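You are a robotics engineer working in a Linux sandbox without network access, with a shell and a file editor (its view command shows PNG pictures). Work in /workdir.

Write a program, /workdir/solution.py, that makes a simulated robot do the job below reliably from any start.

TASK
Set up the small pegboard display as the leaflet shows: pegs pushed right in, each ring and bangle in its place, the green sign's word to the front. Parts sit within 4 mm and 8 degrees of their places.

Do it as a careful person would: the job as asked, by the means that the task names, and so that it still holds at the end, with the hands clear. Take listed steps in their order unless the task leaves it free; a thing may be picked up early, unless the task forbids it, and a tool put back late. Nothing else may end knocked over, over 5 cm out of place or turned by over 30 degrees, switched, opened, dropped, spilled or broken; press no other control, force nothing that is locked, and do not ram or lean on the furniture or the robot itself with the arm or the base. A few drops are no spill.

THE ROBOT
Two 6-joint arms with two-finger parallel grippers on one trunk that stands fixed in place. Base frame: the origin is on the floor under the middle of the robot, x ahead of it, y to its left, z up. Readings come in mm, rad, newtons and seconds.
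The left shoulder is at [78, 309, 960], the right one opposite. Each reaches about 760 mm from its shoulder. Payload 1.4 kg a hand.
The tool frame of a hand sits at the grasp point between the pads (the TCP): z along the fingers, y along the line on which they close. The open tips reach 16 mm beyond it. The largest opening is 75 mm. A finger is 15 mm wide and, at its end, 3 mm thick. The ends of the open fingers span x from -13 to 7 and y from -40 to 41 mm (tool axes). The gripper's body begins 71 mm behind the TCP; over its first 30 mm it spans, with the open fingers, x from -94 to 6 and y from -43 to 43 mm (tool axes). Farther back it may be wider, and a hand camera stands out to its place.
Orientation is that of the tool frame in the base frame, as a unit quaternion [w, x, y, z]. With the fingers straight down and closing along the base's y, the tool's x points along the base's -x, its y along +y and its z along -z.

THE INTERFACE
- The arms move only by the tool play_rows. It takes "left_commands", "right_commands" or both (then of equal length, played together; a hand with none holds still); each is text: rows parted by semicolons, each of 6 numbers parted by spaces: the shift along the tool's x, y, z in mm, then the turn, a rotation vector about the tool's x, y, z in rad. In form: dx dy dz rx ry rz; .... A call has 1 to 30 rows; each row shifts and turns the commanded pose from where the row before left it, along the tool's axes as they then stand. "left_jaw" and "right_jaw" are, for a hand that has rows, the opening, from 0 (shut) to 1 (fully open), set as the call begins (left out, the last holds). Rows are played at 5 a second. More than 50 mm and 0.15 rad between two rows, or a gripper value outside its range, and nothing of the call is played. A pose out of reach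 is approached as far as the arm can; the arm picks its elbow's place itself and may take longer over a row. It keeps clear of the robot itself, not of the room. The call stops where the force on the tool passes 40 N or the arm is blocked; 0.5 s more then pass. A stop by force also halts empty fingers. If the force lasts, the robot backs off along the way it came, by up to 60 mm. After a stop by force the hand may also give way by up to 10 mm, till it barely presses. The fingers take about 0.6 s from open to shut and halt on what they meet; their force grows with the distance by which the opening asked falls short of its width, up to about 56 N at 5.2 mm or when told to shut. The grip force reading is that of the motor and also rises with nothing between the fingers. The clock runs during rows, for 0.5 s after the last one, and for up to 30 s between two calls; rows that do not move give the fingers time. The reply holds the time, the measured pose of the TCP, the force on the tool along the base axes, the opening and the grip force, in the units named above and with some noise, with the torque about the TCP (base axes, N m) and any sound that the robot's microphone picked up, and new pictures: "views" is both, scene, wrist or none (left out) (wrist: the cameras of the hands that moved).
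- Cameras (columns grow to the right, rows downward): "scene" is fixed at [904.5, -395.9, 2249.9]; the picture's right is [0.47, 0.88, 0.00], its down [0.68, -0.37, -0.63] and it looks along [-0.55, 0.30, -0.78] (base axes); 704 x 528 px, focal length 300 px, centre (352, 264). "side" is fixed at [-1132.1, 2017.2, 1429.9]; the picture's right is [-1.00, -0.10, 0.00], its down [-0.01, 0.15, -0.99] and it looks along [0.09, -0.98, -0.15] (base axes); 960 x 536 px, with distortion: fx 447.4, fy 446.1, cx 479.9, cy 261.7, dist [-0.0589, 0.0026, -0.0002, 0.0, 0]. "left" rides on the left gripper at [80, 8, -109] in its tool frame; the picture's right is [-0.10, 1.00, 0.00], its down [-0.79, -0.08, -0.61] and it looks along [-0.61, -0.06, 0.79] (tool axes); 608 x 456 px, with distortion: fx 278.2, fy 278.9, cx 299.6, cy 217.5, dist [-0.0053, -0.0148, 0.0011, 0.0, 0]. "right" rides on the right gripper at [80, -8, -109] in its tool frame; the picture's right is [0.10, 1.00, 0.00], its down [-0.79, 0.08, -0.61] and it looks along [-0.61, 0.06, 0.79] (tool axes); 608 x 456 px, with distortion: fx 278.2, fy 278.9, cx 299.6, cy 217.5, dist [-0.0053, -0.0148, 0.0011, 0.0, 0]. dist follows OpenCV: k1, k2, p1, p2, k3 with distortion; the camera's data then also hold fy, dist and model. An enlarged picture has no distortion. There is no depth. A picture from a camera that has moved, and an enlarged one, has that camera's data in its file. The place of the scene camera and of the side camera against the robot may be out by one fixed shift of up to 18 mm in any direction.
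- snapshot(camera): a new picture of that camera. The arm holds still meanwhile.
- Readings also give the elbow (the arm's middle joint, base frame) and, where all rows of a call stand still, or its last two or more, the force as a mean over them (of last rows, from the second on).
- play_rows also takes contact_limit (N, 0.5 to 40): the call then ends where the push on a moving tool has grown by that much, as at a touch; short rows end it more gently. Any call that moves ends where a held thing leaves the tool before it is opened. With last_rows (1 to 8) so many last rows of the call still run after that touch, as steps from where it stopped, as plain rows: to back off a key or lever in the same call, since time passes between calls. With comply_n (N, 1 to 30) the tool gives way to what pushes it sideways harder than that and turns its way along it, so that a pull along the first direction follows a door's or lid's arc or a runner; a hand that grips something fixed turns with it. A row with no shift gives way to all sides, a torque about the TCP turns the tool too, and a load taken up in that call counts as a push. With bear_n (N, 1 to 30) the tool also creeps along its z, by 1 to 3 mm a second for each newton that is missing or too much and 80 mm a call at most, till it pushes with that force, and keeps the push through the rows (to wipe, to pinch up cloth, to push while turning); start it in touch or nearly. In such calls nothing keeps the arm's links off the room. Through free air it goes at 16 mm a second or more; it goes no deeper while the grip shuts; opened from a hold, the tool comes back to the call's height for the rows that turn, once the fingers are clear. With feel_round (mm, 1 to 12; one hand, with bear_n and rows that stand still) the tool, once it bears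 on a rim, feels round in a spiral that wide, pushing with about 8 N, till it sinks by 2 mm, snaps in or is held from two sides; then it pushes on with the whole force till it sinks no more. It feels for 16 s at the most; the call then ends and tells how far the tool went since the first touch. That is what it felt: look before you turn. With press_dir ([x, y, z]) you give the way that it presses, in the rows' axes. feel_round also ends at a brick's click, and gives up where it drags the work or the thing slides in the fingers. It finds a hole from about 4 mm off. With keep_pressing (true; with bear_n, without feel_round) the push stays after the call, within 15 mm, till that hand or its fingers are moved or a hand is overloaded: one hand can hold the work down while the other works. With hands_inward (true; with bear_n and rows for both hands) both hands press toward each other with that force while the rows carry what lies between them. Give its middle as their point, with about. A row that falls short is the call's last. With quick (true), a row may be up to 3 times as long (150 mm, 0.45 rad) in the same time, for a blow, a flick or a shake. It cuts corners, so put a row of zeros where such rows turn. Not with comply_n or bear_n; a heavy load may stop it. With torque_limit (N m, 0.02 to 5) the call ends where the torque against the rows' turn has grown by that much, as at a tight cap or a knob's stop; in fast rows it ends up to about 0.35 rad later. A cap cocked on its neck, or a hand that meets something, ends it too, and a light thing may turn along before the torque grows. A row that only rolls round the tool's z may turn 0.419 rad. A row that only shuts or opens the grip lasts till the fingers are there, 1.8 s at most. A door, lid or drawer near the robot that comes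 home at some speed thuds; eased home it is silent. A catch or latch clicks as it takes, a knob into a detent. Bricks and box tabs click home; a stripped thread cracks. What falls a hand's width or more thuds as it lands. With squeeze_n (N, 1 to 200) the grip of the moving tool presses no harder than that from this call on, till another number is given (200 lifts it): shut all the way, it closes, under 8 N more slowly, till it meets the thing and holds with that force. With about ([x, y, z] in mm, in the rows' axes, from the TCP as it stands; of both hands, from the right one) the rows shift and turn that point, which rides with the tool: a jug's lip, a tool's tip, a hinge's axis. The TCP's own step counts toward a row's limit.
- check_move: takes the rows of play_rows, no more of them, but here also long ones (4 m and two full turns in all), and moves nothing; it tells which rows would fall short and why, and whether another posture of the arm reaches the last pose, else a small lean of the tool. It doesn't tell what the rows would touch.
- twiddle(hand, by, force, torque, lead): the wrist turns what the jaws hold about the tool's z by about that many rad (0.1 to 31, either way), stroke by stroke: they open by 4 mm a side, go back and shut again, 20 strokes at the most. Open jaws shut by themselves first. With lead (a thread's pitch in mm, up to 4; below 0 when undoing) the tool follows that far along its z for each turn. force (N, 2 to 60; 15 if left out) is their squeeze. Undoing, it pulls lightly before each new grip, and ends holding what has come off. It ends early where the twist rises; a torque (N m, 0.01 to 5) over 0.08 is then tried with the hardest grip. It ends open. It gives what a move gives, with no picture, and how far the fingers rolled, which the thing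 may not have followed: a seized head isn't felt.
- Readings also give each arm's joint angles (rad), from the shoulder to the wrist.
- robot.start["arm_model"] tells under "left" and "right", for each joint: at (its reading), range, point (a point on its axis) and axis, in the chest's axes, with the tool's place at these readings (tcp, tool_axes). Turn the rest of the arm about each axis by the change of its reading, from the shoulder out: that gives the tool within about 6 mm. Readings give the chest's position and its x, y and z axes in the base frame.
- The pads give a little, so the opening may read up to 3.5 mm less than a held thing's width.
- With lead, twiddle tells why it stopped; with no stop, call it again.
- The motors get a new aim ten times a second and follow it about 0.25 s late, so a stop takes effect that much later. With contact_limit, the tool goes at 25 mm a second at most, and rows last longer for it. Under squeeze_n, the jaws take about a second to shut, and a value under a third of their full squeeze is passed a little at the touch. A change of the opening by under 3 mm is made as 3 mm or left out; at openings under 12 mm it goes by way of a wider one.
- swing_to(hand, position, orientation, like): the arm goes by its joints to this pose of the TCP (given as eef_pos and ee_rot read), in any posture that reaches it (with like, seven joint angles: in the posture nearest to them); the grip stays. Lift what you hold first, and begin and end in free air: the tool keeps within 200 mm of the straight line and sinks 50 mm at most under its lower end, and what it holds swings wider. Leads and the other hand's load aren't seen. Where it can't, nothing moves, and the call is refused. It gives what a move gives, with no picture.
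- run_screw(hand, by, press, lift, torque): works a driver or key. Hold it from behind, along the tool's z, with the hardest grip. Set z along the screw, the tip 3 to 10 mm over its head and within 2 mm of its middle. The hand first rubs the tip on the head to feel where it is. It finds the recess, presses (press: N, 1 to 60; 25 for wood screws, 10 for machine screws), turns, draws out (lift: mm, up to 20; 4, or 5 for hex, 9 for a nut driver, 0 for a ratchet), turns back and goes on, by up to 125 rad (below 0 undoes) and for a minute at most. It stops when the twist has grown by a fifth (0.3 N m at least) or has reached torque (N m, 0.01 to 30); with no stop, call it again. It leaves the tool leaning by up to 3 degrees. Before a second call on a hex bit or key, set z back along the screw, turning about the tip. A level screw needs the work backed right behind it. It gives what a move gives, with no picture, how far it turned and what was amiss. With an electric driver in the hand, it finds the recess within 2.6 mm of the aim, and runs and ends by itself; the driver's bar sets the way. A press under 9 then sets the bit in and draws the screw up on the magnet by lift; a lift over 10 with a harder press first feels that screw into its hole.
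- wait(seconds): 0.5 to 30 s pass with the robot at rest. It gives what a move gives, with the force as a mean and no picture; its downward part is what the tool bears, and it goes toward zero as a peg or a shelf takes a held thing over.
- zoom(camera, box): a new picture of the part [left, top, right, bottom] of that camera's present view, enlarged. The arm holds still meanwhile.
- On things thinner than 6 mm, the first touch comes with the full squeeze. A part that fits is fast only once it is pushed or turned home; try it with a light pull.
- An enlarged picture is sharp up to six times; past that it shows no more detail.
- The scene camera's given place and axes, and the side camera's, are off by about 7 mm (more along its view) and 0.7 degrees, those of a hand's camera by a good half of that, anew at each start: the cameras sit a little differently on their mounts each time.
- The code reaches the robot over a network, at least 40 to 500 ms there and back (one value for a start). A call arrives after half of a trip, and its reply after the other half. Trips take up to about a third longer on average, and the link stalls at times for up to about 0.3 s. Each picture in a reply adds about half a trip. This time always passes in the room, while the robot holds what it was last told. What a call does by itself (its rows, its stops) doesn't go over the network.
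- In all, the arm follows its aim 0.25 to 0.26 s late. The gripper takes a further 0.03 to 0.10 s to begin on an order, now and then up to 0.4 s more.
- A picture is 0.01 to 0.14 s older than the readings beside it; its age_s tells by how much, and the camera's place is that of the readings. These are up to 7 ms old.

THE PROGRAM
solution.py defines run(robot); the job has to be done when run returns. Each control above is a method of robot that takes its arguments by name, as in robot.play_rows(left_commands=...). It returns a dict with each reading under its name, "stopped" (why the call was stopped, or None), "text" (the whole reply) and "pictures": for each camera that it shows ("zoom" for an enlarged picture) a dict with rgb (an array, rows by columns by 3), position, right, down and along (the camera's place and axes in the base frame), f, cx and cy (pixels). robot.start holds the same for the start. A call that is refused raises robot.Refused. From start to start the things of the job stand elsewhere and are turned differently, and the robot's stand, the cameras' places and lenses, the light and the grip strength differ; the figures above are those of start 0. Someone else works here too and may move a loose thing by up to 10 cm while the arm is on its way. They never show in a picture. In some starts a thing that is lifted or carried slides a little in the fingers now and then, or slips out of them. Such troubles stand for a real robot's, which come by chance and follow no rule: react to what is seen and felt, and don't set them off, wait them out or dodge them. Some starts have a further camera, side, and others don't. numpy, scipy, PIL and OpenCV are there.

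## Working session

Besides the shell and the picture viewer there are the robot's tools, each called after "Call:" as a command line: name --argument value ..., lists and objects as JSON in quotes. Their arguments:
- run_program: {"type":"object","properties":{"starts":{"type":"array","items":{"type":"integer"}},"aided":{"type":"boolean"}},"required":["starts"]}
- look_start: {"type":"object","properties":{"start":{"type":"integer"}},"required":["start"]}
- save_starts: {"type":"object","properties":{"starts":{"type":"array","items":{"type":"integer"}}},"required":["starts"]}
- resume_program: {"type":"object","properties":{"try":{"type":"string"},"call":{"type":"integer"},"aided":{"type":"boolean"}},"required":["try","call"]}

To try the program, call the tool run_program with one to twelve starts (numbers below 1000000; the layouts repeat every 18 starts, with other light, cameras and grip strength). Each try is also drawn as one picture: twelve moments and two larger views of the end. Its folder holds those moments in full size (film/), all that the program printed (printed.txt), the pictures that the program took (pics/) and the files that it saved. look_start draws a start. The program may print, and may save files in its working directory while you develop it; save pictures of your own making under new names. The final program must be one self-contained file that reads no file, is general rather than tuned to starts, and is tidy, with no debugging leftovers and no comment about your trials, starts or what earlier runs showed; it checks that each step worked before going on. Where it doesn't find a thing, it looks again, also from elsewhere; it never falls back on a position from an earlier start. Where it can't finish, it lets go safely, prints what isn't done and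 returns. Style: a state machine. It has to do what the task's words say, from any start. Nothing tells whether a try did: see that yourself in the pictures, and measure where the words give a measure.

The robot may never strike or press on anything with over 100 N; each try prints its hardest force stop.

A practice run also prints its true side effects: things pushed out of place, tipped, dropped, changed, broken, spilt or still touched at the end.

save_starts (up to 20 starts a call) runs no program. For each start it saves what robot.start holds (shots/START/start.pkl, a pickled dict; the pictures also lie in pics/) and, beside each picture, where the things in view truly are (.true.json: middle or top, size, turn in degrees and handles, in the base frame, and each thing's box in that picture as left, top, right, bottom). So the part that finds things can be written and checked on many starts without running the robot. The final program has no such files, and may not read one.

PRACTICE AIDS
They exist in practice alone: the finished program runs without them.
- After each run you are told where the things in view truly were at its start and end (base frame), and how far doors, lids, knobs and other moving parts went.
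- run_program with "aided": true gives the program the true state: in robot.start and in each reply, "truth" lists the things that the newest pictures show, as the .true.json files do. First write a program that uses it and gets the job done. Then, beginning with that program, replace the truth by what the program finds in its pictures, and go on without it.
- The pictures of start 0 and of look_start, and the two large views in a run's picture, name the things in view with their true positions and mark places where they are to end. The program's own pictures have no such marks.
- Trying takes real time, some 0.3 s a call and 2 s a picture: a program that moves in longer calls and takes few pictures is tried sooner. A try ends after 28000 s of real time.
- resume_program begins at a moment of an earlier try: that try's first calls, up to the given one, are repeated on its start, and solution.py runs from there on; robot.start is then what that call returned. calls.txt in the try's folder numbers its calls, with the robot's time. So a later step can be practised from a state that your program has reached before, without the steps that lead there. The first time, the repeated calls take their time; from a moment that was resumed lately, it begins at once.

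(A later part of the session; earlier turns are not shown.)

```bash
cd /workdir; cat dev/plan.py
```

```text
from find import *
#BEGIN


# ---------------------------------------------------------------- the things on the bench

SEAT = shift(8.25, 0, 106.5)
PEG_HOLES = [(3, 0), (3, 2), (2, 4), (0, 0), (0, 2), (0, 4)]
BANGLE_HOLES = {"orange": (0, 0), "teal": (0, 2), "pink": (0, 4), "purple": (2, 4)}
LYING = turn("y", 90)
SHELF_PLACE = shift(-35.5, 45, -44)
RECESSES = [shift(0, y, 28.5) for y in (36, -36)]
RING_PLACE = shift(z=10.0)
SIGN_PLACE = shift(z=125.8)


def peg_place(hole):
    return pose(p=HOLES[hole]) @ shift(x=-30.5) @ LYING


def bangle_place(colour):
    return pose(p=HOLES[BANGLE_HOLES[colour]]) @ shift(-35.5, 0, -25) @ LYING


class Thing:
    """A part of the kit. It rides on its carrier, which is an arm or another thing, or lies on the bench."""

    def __init__(self, kind, T):
        self.kind, self.carrier, self.local = kind, None, T
        self.shape, self.colour = KINDS[kind][:2]
        self.family = "bangle" if self.shape is BANGLE else kind
        self.grip, self.seen = None, 0

    @property
    def pose(self):
        return self.local if self.carrier is None else self.carrier.pose @ self.local

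    @property
    def holder(self):
        return self.carrier if isinstance(self.carrier, Arm) else None

    def put(self, T, carrier=None):
        self.carrier, self.local = carrier, T if carrier is None else inv(carrier.pose) @ T

    def solids(self, T=None):
        T = self.pose if T is None else T
        slices = {"peg": [(0, 7.2, 39), (-35, 9, 4)], "cone": [(-14, 14, 10), (5, 11.6, 9), (19, 6.5, 5)]}
        if self.kind in slices:
            return [Can(T @ shift(z=z), (r, r, h)) for z, r, h in slices[self.kind]]
        return [(Can if isinstance(self.shape, Turned) else Box)(T, self.shape.half)]

    def screens(self):
        """Solids that follow the thing's outline closely."""
        if self.kind == "cone":
            return [Can(self.pose @ shift(z=z), (r, r, 8)) for z, r in ((-16, 13.5), (0, 8.7), (16, 5.5))]
        if self.kind == "peg":
            return self.solids()
        if isinstance(self.shape, Turned):
            return [Can(self.pose, self.shape.half).bored(self.shape.bore)]
        return [Box(self.pose, self.shape.half - 1)]

    def balls(self, T=None):
        T = self.pose if T is None else T
        return Box(T, self.shape.half).balls(max(self.shape.half.min(), self.shape.half.max() / 7, 9.0))

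    def likes(self):
        """Turns that leave the thing as it is."""
        if isinstance(self.shape, Turned):
            return np.array([turn("z", a) for a in range(0, 360, 15)])
        return np.array([FLAT, turn("z", 180)] if self.kind in ("board", "shelf") else [FLAT])


class Clutter:
    """Unknown things beside the mat: a flat-topped mound, steep-sided or sloping, over a mask of the bench."""
    ORIGIN = np.array([100.0, -700.0])
    GRID = ground(100, 1100, -700, 700, 4.0, TABLE)

    def __init__(self, mask, height, slope):
        inside, outside = (cv2.distanceTransform(np.uint8(m), cv2.DIST_L2, 5) * 4 for m in (mask, ~mask))
        self.away, self.top, self.slope = np.minimum(outside, 1e3) - inside, TABLE + height, np.radians(slope)
        self.low, self.high = np.array([0, -2e3, 0]), np.array([2e3, 2e3, self.top])

    def distance(self, points):
        cell = np.clip(((points[..., :2] - self.ORIGIN) / 4).round().astype(int), 0, np.array(self.away.shape) - 1)
        side = self.away[cell[..., 0], cell[..., 1]] * np.sin(self.slope) + (points[..., 2] - TABLE) * np.cos(self.slope)
        return np.maximum(side, points[..., 2] - self.top)


class Bench:
    """What is known of the work place."""

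    def __init__(self, things, views):
        self.things = things
        self.foot, self.board, self.shelf, self.sign = (self.all(k)[0] for k in ("foot", "board", "shelf", "sign"))
        B = self.board.pose
        self.rack = Box(moved(turn("z", yaw_of(B)), [*apply(B, [0, 0, -100])[:2], TABLE + 20]), (44, 63, 21))
        self.cradle = self.cradle_under([peg.pose for peg in self.all("peg")])
        mat = votes(matted, Clutter.GRID, views, self.screens()) > 0.3
        for solid in self.solids(clutter=False):
            mat |= solid.distance(Clutter.GRID + 8 * UP) < (22 if solid.half.max() > 60 else 12)
        rest = cv2.morphologyEx(np.uint8(~mat), cv2.MORPH_OPEN, np.ones((4, 4), np.uint8)) > 0
        behind = Clutter.GRID[..., 0] > self.foot.pose[0, 3] + 70
        self.clutter = [Clutter(rest, 28, 90), Clutter(rest & behind, 230, 65)]

    @staticmethod
    def cradle_under(pegs):
        axis = unit(np.median([T[:3, 2] for T in pegs], 0) * [1, 1, 0])
        frame = turn("z", np.degrees(np.arctan2(axis[1], axis[0])))
        places = apply(inv(frame), [T[:3, 3] for T in pegs])
        middle = [np.median(places[:, 0]) - 4, (places[:, 1].min() + places[:, 1].max()) / 2, TABLE + 8]
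        return Box(frame @ pose(p=middle), (22, max(np.ptp(places[:, 1]) / 2 + 24, 115), 8))

    def all(self, family):
        return [t for t in self.things if t.family == family]

    def riders(self, thing):
        """The thing with all that rides on it."""
        return [thing] + [r for t in self.things if t.carrier is thing for r in self.riders(t)]

    def solids(self, *without, clutter=True):
        """All obstacles but for some things, their riders and what the hands hold."""
        skip = [r for t in list(without) + [t for t in self.things if t.holder] for r in self.riders(t)]
        found = [s for t in self.things if t not in skip for s in t.solids()]
        return found + [self.rack, self.cradle] + (self.clutter if clutter else [])

    def screens(self, *without, size=60):
        """The robot's platform and the things from some size on, which may hide something from a camera."""
        return TRUNK[:1] + [s for t in self.things if t not in without and t.shape.half.max() > size for s in t.screens()]


# ---------------------------------------------------------------- ways to hold the things

FINGER = np.array([(6, -71), (6, 16), (-7, 16), (-21, -10), (-40, -34), (-63, -52)], float)


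def section(pitch, depth):
    """Of a leaning finger: the height over the TCP and the extent of its cut at a depth above its lowest point."""
    x, _, z = apply(hand(0, pitch), np.insert(FINGER, 1, 0, axis=1)).T
    low = int(np.argmin(z))
    back = np.interp(z[low] + depth, z[low::-1], x[low::-1])
    front = np.interp(z[low] + depth, z[low:], x[low:])
    return z[low] + depth, max(back, x[low] - 16), front


class Grip:
    """A pose of the tool in a thing's frame, the opening to come with, the width to expect, and a cost."""

    def __init__(self, T, opening, width, cost=0.0, picks=True, places=True, squeeze=200):
        self.pose, self.opening, self.width, self.cost = T, opening, width, cost
        self.picks, self.places, self.squeeze = picks, places, squeeze


def pinch(point, heading, pitch, depth):
    """The tool pose whose pads are centred on a point and reach by the depth below it."""
    height, back, front = section(pitch, depth)
    return pose(p=point) @ turn("z", heading) @ shift(-(back + front) / 2, 0, -height) @ hand(0, pitch)


def slot_depth(pitch):
    """How deep a leaning finger goes into the foot's slot before it comes near the walls."""
    return max(d for d in np.arange(3, 10, 0.25) if np.ptp(section(pitch, d)[1:]) < 15.2)


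GRIPS = {
    "foot": [Grip(pinch((8.25, y, 17), h, p, slot_depth(p)), 34, 19.3, 0.6 + abs(p - 30) / 60)
             for y in (-140.3, 140.3) for h in (0, 180) for p in (0, 15, 30, 45, 52)]
    + [Grip(pinch((x, y, 11), h, p, 9), width + 12, width, abs(y) / 200 + abs(p - 30) / 60)
       for x, width in ((-31.8, 61.4), (40.1, 44.8)) for y in (0, -50, 50, -95, 95) for h in (-90, 90) for p in (15, 30, 45)],
    "board": [Grip(shift(0, y, 103.5) @ hand(-90, p), 50, 18, (y / 35) ** 2 + abs(p - 45) / 40)
              for y, p in [(y, p) for y in (0, 12, 24, 36) for p in (30, 40, 48, 55)] + [(24, 62), (36, 62), (46, 69)]],
    "sign": [Grip(pinch((0, y * np.sign(h), 10), h, p, 12), 48, 31.5, abs(y) / 60 + abs(p - 35) / 50)
             for y in (0, -22, -44) for h in (-90, 90) for p in (0, 20, 35, 45, 52)],
    "shelf": [Grip(pinch((0, y, 1), -90, p, 6.5), 64, 50, abs(y) / 100 + abs(p - 20) / 60, places=False)
              for y in (0, -45, 45) for p in (-15, 0, 20, 40)]
    + [Grip(shift(-8, 0, 0) @ hand(h, 90, r) @ shift(z=-8), 34, 17, abs(h) / 50, picks=False)
       for h in (0, -15, 15, -30, 30, -45, 45) for r in (-90, 90)]
    + [Grip(shift(-4, 63, 0) @ hand(h, 90, r) @ shift(z=-10), 34, 17, 1.0, picks=False)
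       for h in (-75, -55, -35) for r in (-90, 90)],
    "peg": [Grip(inv(LYING) @ pinch((31.5, 0, 0), 0, p, 7), 22, 9.8, abs(p) / 25, places=False)
            for p in (-20, -10, 0, 10, 20, 30, 40)]
    + [Grip(shift(z=-34.5) @ turn("y", a) @ shift(z=-8), 30, 18, abs(a + 22) / 50, picks=False) for a in (-10, -21, -32, -43, -54)],
    "cone": [Grip(pinch((0, 0, -14.5), 0, p, 4.5), 40, 28, abs(abs(p) - 36) / 100) for p in (-42, -39, -36, -30, -20, 15, 30, 44)]
    + [Grip(pinch((0, 0, z + 3), 0, p, 3), 34, 21 - 0.54 * z, 1.5 + z / 8, places=False, squeeze=20)
       for z, p in ((-6, 44), (-6, 50), (0, 40), (0, 47), (0, 54), (6, 44), (6, 51), (6, 58), (10, 61))],
    "ring": [Grip(pinch((0, 0, 0), 0, p, 3.2), 36, 22.7, abs(p - 25) / 40) for p in (-12, 0, 15, 25, 35, 45)],
    "bangle": [Grip(pinch((0, y, 0), 0, p, 5), 22, 6, abs(p - 15) / 50) for y in (-34, 34) for p in (-15, 0, 15, 30, 42)],
}
ABOVE = [(0, 0, 24), (0, 0, 58)]
BACK = [(30, 0, 0), (48, 0, 22)]


class Station:
    """Where a thing lies or is to go: its poses, and the shifts by which it leaves them, the nearest first.

    The empty hand leaves by the hovers: each goes back along the fingers, toward the robot, and up.
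    A thing that is put in aslant also passes through a tilt."""

    def __init__(self, poses, way, hovers=ABOVE, costs=0.0, tilt=None):
        self.poses, self.way, self.hovers = np.reshape(poses, (-1, 4, 4)), np.array(way, float), hovers
        self.costs, self.tilts = costs + np.zeros(len(self.poses)), [] if tilt is None else [tilt]

    def stops(self, tool):
        """All poses through which a tool passes, its pose at the station first."""
        return np.array([tool, *self.backed(tool)] + [T @ tool for T in [pose(p=d) for d in self.way] + self.tilts])

    def backed(self, tool):
        """Tool poses drawn back from the thing."""
        poses = np.array([tool] * len(self.hovers))
        for T, (back, near, up) in zip(poses, self.hovers):
            T[..., :3, 3] += [-near, 0, up] - back * T[..., :3, 2]
        return poses


def lying(thing, T=None):
    """The station from which a thing is picked up."""
    T = thing.pose if T is None else T
    if thing.kind == "peg":
        return Station(moved(turn("z", np.degrees(np.arctan2(T[1, 2], T[0, 2]))) @ LYING, T[:3, 3]), [20 * UP, 55 * UP])
    if thing.kind == "board":
        return Station(T @ thing.likes(), [42 * UP, 52 * UP], [(0, 0, 34), (0, 10, 50)])
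    return Station(T @ thing.likes(), [20 * UP, 60 * UP])


def destination(thing, T, board):
    """The station of a thing's place T in a display whose board has the given pose."""
    front, up = -board[:3, 0], board[:3, 2]
    if thing.kind == "board":
        tilt = T @ shift(z=-82) @ turn("x", -3) @ turn("y", -10) @ shift(z=117) @ inv(T)
        return Station(T, [38 * up, 50 * up + 25 * front], [(0, 0, 32), (10, 20, 42)], tilt=tilt)
    if thing.kind == "sign":
        tilt = T @ shift(z=-4) @ turn("y", -10) @ shift(z=22) @ inv(T)
        return Station(T, [20 * up, 28 * up + 20 * front], [(0, 0, 20), (10, 6, 30)], tilt=tilt)
    poses, costs = T @ thing.likes(), 0.0
    if thing.kind == "ring":
        return Station(poses, [26 * UP, 45 * UP], [(0, 0, 24), (0, 0, 45)])
    if thing.family == "bangle":
        # A peg droops in its hole, and so does what hangs on it.
        poses = shift(*T[:3, 3] - UP) @ pose(rot(-0.05 * board[:3, 1])) @ shift(*-T[:3, 3]) @ poses
        poses = np.vstack([poses, poses @ turn("x", 180)])
    if thing.kind == "shelf":
        # A level hand is hard to come by, so the shelf may come down with its front edge a little higher.
        tilts, edge = np.array([0, 3, 6]), pose(board[:3, :3], T[:3, 3] - 25 * front)
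        poses, costs = np.vstack([edge @ turn("y", a) @ inv(edge) @ poses for a in tilts]), np.repeat(tilts / 10, 2)
    way = {"peg": [(22, 0), (36, 14)], "shelf": [(0, 14), (14, 45)], "cone": [(0, 9), (32, 11)],
           "bangle": [(0, 9), (52, 10)]}[thing.family]
    return Station(poses, [a * front + b * up for a, b in way], BACK, costs)


def source(bench, thing):
    """The station from which a thing is taken, and the grips for that."""
    if thing.carrier is None:
        return lying(thing), [g for g in GRIPS[thing.family] if g.picks and (g.places or len(bench.riders(thing)) == 1)]
    return destination(thing, thing.pose, bench.board.pose), [g for g in GRIPS[thing.family] if g.places]


def stretch(q):
    """Cost of a nearly straight elbow, with which small moves turn out badly."""
    return 3 * np.maximum(1.0 - q[..., 2], 0)


def rate(arm, grips, station, solids):
    """Cost of each grip (rows) at each pose of a station (columns); infinite where it cannot be used."""
    tools = station.poses[None] @ np.array([g.pose for g in grips])[:, None]
    costs = np.full(tools.shape[:2], np.inf)
    index = np.argwhere(arm.room(arm.solve(tools)) > 0.03)
    if not len(index):
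        return costs
    tools = tools[tuple(index.T)]
    stops = station.stops(tools)
    q = arm.solve(stops)
    room = arm.room(q).min(0)
    screens = TRUNK[:1] + [solid for solid in solids if type(solid) is Box and solid.half.max() > 115]
    blind = hidden((stops[1] @ arm.mount)[:, :3, 3], station.poses[index[:, 1], :3, 3] + [-15, 0, 8], screens)
    good = (room > 0.02) & (np.abs(q - q[0]).max((0, 2)) < 0.75)
    for opening in {g.opening for g in grips}:
        chosen = good & (np.array([g.opening for g in grips])[index[:, 0]] == opening)
        if chosen.any():
            free = arm.clearance(q[:, chosen], solids, opening, np.zeros((0, 4)))
            tight = 2.5 / np.maximum(free[0] + 1.5, 0.1) + 4 / np.maximum(free[1:].min(0) + 1.5, 0.1)
            cost = 0.08 / room[chosen] + tight + 0.15 * np.abs(q[0, chosen, 5]) + stretch(q[0, chosen]) + blind[chosen]
            costs[tuple(index[chosen].T)] = np.where(free.min(0) > 0.5, cost, np.inf)
    return costs + station.costs + np.array([g.cost for g in grips])[:, None]


# ---------------------------------------------------------------- from hand to hand

def ball_gap(a, r, b, s):
    """Least distance between two sets of spheres (..., n, 3)."""
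    square = (a ** 2).sum(-1)[..., None] + (b ** 2).sum(-1)[..., None, :] - 2 * a @ np.swapaxes(b, -1, -2)
    return (np.sqrt(np.maximum(square, 0)) - r[:, None] - s).min((-1, -2))


def hands_gap(gap, other_gap, other):
    """Least distance between two hands with these openings; other is the second one's pose in the first one's frame."""
    a, b = hand_balls(gap), hand_balls(other_gap)
    return ball_gap(a[:, :3], a[:, 3], apply(other, b[:, :3]), b[:, 3])


def easy_postures(arm):
    """Joint angles with much room that have the tool over the middle of the bench."""
    q = np.random.default_rng(0).uniform(LOW + 0.25, HIGH - 0.25, (600000, 6)) * [0.6, 1, 1, 1, 1, 1]
    p = np.vstack([forward(arm.base, part)[:, :3, 3].copy() for part in np.split(q, 60)])
    q = q[np.all((p > [250, -170, 860]) & (p < [480, 170, 1080]), 1)]
    return q[arm.room(q) > 0.2]


def meeting(giver, first, second, thing, solids):
    """The best way for the other hand to take a thing by the second grip: cost, the giver's posture, the grip's pose."""
    taker, best = giver.other, (np.inf, None, None)
    mine, theirs = hand_balls(first.opening), hand_balls(second.opening)
    postures = giver.postures
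    tools = forward(giver.base, postures)
    for like in thing.likes()[::2 if thing.kind == "peg" else 1]:
        rel = inv(first.pose) @ like @ second.pose
        moments = [(first.width, second.opening, rel @ shift(z=-d)) for d in (0, 12, 25, 55)]
        moments += [(first.opening, second.width, shift(z=d) @ rel) for d in (0, 12, 25, 55)]
        apart = min(hands_gap(*moment) for moment in moments)
        if apart < 2.5:
            continue
        stops = np.array([tools @ rel, tools @ rel @ shift(z=-55)])
        q = taker.solve(stops)
        room = np.minimum(taker.room(q).min(0), giver.room(giver.solve(tools @ shift(z=-55))))
        cost = 0.15 / np.maximum(room, 1e-3) + 8 / apart + (tools[:, 2, 3] - 860) / 300 + np.abs(tools[:, 0, 3] - 380) / 300
        order = np.argsort(cost)[:150]
        order = order[(room[order] > 0.1) & (cost[order] < best[0])]
        if not len(order):
            continue
        load = thing.balls(inv(first.pose))
        free = np.minimum(giver.clearance(postures[order], solids, first.opening, load),
                          taker.clearance(q[:, order], solids, second.opening, load[:0]).min(0))
        a, r = arm_balls(giver.base, postures[order], mine)
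        b, s = arm_balls(taker.base, q[0, order], theirs)
        free = np.minimum(free, np.minimum(ball_gap(a[:, :10], r[:10], b, s), ball_gap(a, r, b[:, :10], s[:10])) - 15)
        if np.any(free > 22):
            k = order[np.argmax(free > 22)]
            best = (cost[k], postures[k], like @ second.pose)
    return best


# ---------------------------------------------------------------- planning a transfer

class Transfer:
    """Ways to bring a thing to a station: directly, from hand to hand, or by setting it down in between.

    The solids are those of the moment; later are those that will be there when it goes on from a rest."""

    def __init__(self, bench, arms, thing, goal, later=None):
        self.bench, self.arms, self.thing, self.goal = bench, arms, thing, goal
        self.solids = bench.solids(thing)
        self.later = self.solids if later is None else later
        self.known = {}

    def placing(self, arm, grips):
        return np.where([[g.places] for g in grips], rate(arm, grips, self.goal, self.later), np.inf)

    def handing(self, arm, grip):
        """The best handover to a grip that places the thing: cost, the giver's posture, the taker's grip."""
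        seconds = [g for g in GRIPS[self.thing.family] if not g.picks]
        if arm not in self.known:
            self.known[arm] = self.placing(arm.other, seconds).min(1) if seconds else []
        costs, best = self.known[arm], (np.inf, None, None)
        for k in np.argsort(costs):
            if costs[k] + 1.5 < best[0]:
                cost, posture, T = meeting(arm, grip, seconds[k], self.thing, self.later)
                if cost + costs[k] < best[0]:
                    best = (cost + costs[k], posture, Grip(T, seconds[k].opening, seconds[k].width))
        return best

    def onward(self, arm, grips, spent):
        """Cost of finishing from each grip without setting the thing down; hopeless ones are left out."""
        costs = self.placing(arm, grips).min(1)
        for k in np.argsort(spent):
            if np.isinf(costs[k]) and spent[k] + 3 < np.min(spent + costs):
                costs[k] = self.handing(arm, grips[k])[0] + 1
        return costs

    def rests(self, keep_out=None):
        """A station of free places to set the thing down, each with the cost of going on from there."""
        thing, bench = self.thing, self.bench
        spots = free_spots(thing, self.solids + self.later + (keep_out or []), bench.foot.pose)
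        if not spots:
            raise Trouble("there is no free place for the %s" % thing.kind)
        stations = [lying(thing, T) for T in spots]
        station = Station([s.poses for s in stations], stations[0].way, stations[0].hovers)
        grips, costs = [g for g in GRIPS[thing.family] if g.picks], np.full(len(spots), np.inf)
        for arm in self.arms:
            picks = rate(arm, grips, station, self.later).reshape(len(grips), len(spots), -1).min(2)
            costs = np.minimum(costs, (picks + np.minimum(self.onward(arm, grips, picks.min(1)), 12)[:, None]).min(0))
        station.costs += np.repeat(costs, len(stations[0].poses))
        return station

    def pick(self, rests=None):
        """The best first grip: cost, arm, grip and the number of the thing's pose; toward rests if they are given."""
        (start, grips), best = source(self.bench, self.thing), (np.inf, None, None, None)
        for arm in self.arms:
            picks = rate(arm, grips, start, self.solids)
            spent = picks.min(1)
            if np.isinf(spent.min()):
                continue
            costs = spent + (self.onward(arm, grips, spent) if rests is None else rate(arm, grips, rests, self.solids).min(1))
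            k = int(np.argmin(costs))
            if costs[k] < best[0]:
                best = (costs[k], arm, grips[k], int(picks[k].argmin()))
        return best


def free_spots(thing, solids, foot):
    """Poses on the free mat, spread over the part of the bench that the arms reach."""
    way, height = KINDS[thing.kind][3][0]
    height = 9.0 if thing.kind == "peg" else height
    yaws = {"sign": (90, 65, 115, 0, 180), "shelf": (90, 45, 135, 0), "peg": (0,)}.get(thing.kind, (0,))
    grid = ground(230, 720, -460, 480, 14.0, TABLE + height).reshape(-1, 3)
    spots = []
    for yaw in yaws:
        balls = thing.balls(turn("z", yaw) @ way)
        free = least_distance(grid[:, None] + balls[:, :3], balls[:, 3], solids)
        ahead = Box(foot @ shift(x=-160), (110, 130, 100)).distance(grid) < 0
        cost = np.where(free > 9, 40 / np.maximum(free, 1) + ahead + np.linalg.norm(grid - thing.pose[:3, 3], axis=1) / 500, np.inf)
        for _ in range(40 // len(yaws)):
            k = int(np.argmin(cost))
            if np.isinf(cost[k]):
                break
            spots.append(moved(turn("z", yaw) @ way, grid[k]))
            cost[np.linalg.norm(grid - grid[k], axis=1) < 40] = np.inf
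    return spots


# ---------------------------------------------------------------- where the foot has to stand

RIM = np.array([(x, y, 0) for x in np.linspace(-62.5, 62.5, 9) for y in np.linspace(-150, 150, 21)
                if abs(x) > 62 or abs(y) > 149])


def spot_of(T):
    return np.array([T[0, 3], T[1, 3], yaw_of(T)])


def standing(spots):
    """Poses of the foot at spots (x, y, yaw in degrees)."""
    x, y, a = np.moveaxis(np.asarray(spots, float), -1, 0)
    c, s, o = np.cos(np.radians(a)), np.sin(np.radians(a)), 0 * a
    return np.stack([c, -s, o, x, s, c, o, y, o, o, o + 1, o + TABLE + 17, o, o, o, o + 1], -1).reshape(a.shape + (4, 4))


def sweep(a, b):
    """Spots on the straight way from a to b, both included."""
    return np.linspace(a, b, int(max(np.linalg.norm((b - a)[:2]) / 8, abs(b[2] - a[2]) / 3)) + 2)


def display(bench, F):
    """The things in the leaflet's order, each with its place when the foot stands at F."""
    B = F @ SEAT
    return ([(bench.board, B)] + [(peg, B @ peg_place(hole)) for peg, hole in zip(bench.all("peg"), PEG_HOLES)]
            + [(bench.shelf, B @ SHELF_PLACE)]
            + [(cone, B @ SHELF_PLACE @ T) for cone, T in zip(bench.all("cone"), RECESSES)]
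            + [(t, B @ bangle_place(t.kind)) for t in bench.all("bangle")] + [(bench.sign, B @ SIGN_PLACE)])


def board_grips(bench, arm):
    """The grips by which the board can be lifted from its rack."""
    costs = rate(arm, GRIPS["board"], lying(bench.board), []).min(1)
    return [g for g, cost in zip(GRIPS["board"], costs) if np.isfinite(cost)]


def awkwardness(bench, arms, F):
    """The highest cost of mounting any of the parts when the foot stands at F."""
    solids, worst = bench.foot.solids(F) + [bench.rack, bench.cradle] + bench.clutter, 0.0
    for thing, T in display(bench, F):
        grips = board_grips(bench, arms[0]) if thing is bench.board else [g for g in GRIPS[thing.family] if g.places]
        station = destination(thing, T, F @ SEAT)
        worst = max(worst, min(rate(arm, grips, station, solids).min() for arm in arms))
        solids += thing.solids(T)
        if np.isinf(worst):
            break
    return worst


def reach_costs(bench, arms, spots):
    """For many spots of the foot: how near sign, board, cone and shelf are to the limits of the arms' reach."""
    total = np.zeros(len(spots))
    for thing, T, grips, users in ((bench.sign, SEAT @ SIGN_PLACE, GRIPS["sign"], arms[:1]),
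                                   (bench.board, SEAT, board_grips(bench, arms[0]), arms[:1]),
                                   (bench.all("cone")[0], SEAT @ SHELF_PLACE @ RECESSES[1], GRIPS["cone"][:2], arms[:1]),
                                   (bench.shelf, SEAT @ SHELF_PLACE, [g for g in GRIPS["shelf"] if g.places], arms)):
        station, left = destination(thing, T, SEAT), np.isfinite(total)
        tools = station.poses[None] @ np.array([g.pose for g in grips])[:, None]
        stops = standing(spots[left])[:, None, None, None] @ station.stops(tools)[[0, 1, -2, -1]]
        costs = []
        for arm in users:
            q = arm.solve(stops)
            room = slack(q - arm.offset).min(1) - 0.04
            cost = 0.12 / np.abs(room) + stretch(q[:, 0]) + station.costs + np.array([[g.cost] for g in grips])
            costs.append(np.where(room > 0, cost, np.inf).min((1, 2), initial=np.inf))
        total[left] += np.min(costs, 0)
    return total


def in_the_way(bench, gaps, margin, moved_off):
    """Cost of clearing each of many ways of the foot; gaps tells their distances from a list of solids."""
    fixed = gaps([bench.rack, bench.cradle] + bench.clutter[:1] + bench.board.solids())
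    cost = np.where(fixed > margin - 4, 6 / np.maximum(fixed, 1), np.inf)
    blockers = {}
    for thing in bench.things:
        if thing.kind not in ("foot", "board") and thing not in moved_off:
            gap = gaps(thing.solids())
            blockers[thing] = gap < margin
            cost += np.where(gap < margin, {"sign": 2.5, "shelf": 2.0, "peg": 4.0}.get(thing.kind, 1.2), 0.3 * (gap < 20))
    return cost, blockers


def slide_gaps(start, goals):
    """Gives the least distances of straight slides from the start to each goal from some solids."""
    spots = start + (goals - start)[:, None] * np.linspace(0.15, 1, 7)[:, None]
    T = standing(spots)
    points = (RIM @ np.swapaxes(T[..., :3, :3], -1, -2) + T[..., None, :3, 3] - 11 * UP).reshape(len(goals), -1, 3)
    return lambda solids: least_distance(points, np.zeros(points.shape[1]), solids)


def foot_plan(bench, arms):
    """Spots through which to slide the foot, and the things that have to be moved off first."""
    here = spot_of(bench.foot.pose)
    corners, blocking = [here], []
    if abs(here[2]) > 75:
        centres = np.array([(x, y, here[2]) for x in np.arange(500, 650, 6.0) for y in here[1] + np.arange(-150, 151, 10.0)])
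        middles, slides = standing(centres)[:, None, :3, 3] - 11 * UP, slide_gaps(here, centres)
        cost, blockers = in_the_way(bench, lambda solids: np.minimum(slides(solids), np.min(
            [s.distance(middles)[:, 0] for s in solids], 0) - np.hypot(62.5, 150)), 12, [])
        cost += np.linalg.norm(centres[:, :2] - here[:2], axis=1) / 150 + np.abs(centres[:, 0] - 560) / 60
        k = int(np.argmin(cost))
        if np.isinf(cost[k]):
            raise Trouble("there is no room to turn the foot round")
        blocking = [t for t in blockers if blockers[t][k]]
        corners += [centres[k], np.r_[centres[k, :2], 20.0]]
    start = corners[-1]
    goals = np.array([(x, y, a) for x in np.arange(460, 650, 8.0) for y in start[1] + np.arange(-120, 121, 15.0)
                      for a in np.arange(-4, 37, 4.0)])
    cost = reach_costs(bench, arms, goals) + np.linalg.norm((goals - start) / [150, 150, 60], axis=1)
    goals, cost = goals[np.isfinite(cost)], cost[np.isfinite(cost)]
    extra, blockers = in_the_way(bench, slide_gaps(start, goals), 10, blocking)
    best = (np.inf, None)
    for k in np.argsort(cost + extra)[:40]:
        if cost[k] + extra[k] + 1.4 < best[0]:
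            best = min(best, (cost[k] + extra[k] + awkwardness(bench, arms, standing(goals[k])), k), key=lambda b: b[0])
    if best[1] is None:
        raise Trouble("there is no place for the foot at which the arms reach all of the display")
    return corners + [goals[best[1]]], blocking + [t for t in blockers if blockers[t][best[1]]]


def stroke(bench, arms, way):
    """The arm and grip that slide the foot farthest along a way of spots, and how many of the spots that takes."""
    solids, grips, feet = bench.solids(bench.foot), GRIPS["foot"], standing(way)
    best = (np.inf, None, None, 0)
    for arm in arms:
        starts = rate(arm, grips, Station(feet[0], [0 * UP]), solids)[:, 0]
        for grip, cost in zip(grips, starts):
            if np.isinf(cost):
                continue
            tools = feet @ grip.pose
            q = arm.solve(np.array([tools, shift(z=26) @ tools]))
            room = arm.room(q).min(0)
            good = (room > 0.04) & (arm.clearance(q, solids, grip.opening).min(0) > 4)
            good[1:] &= np.abs(np.diff(q[0], axis=0)).max(1) < 0.25
            n = int(np.argmin(np.r_[good, False]))
            if n > 1:
                cost += 0.08 / room[:n].min() + (2 + 5 * (1 - n / len(way))) * (n < len(way))
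                best = min(best, (cost, arm, grip, n), key=lambda b: b[0])
    return best[1:]
```

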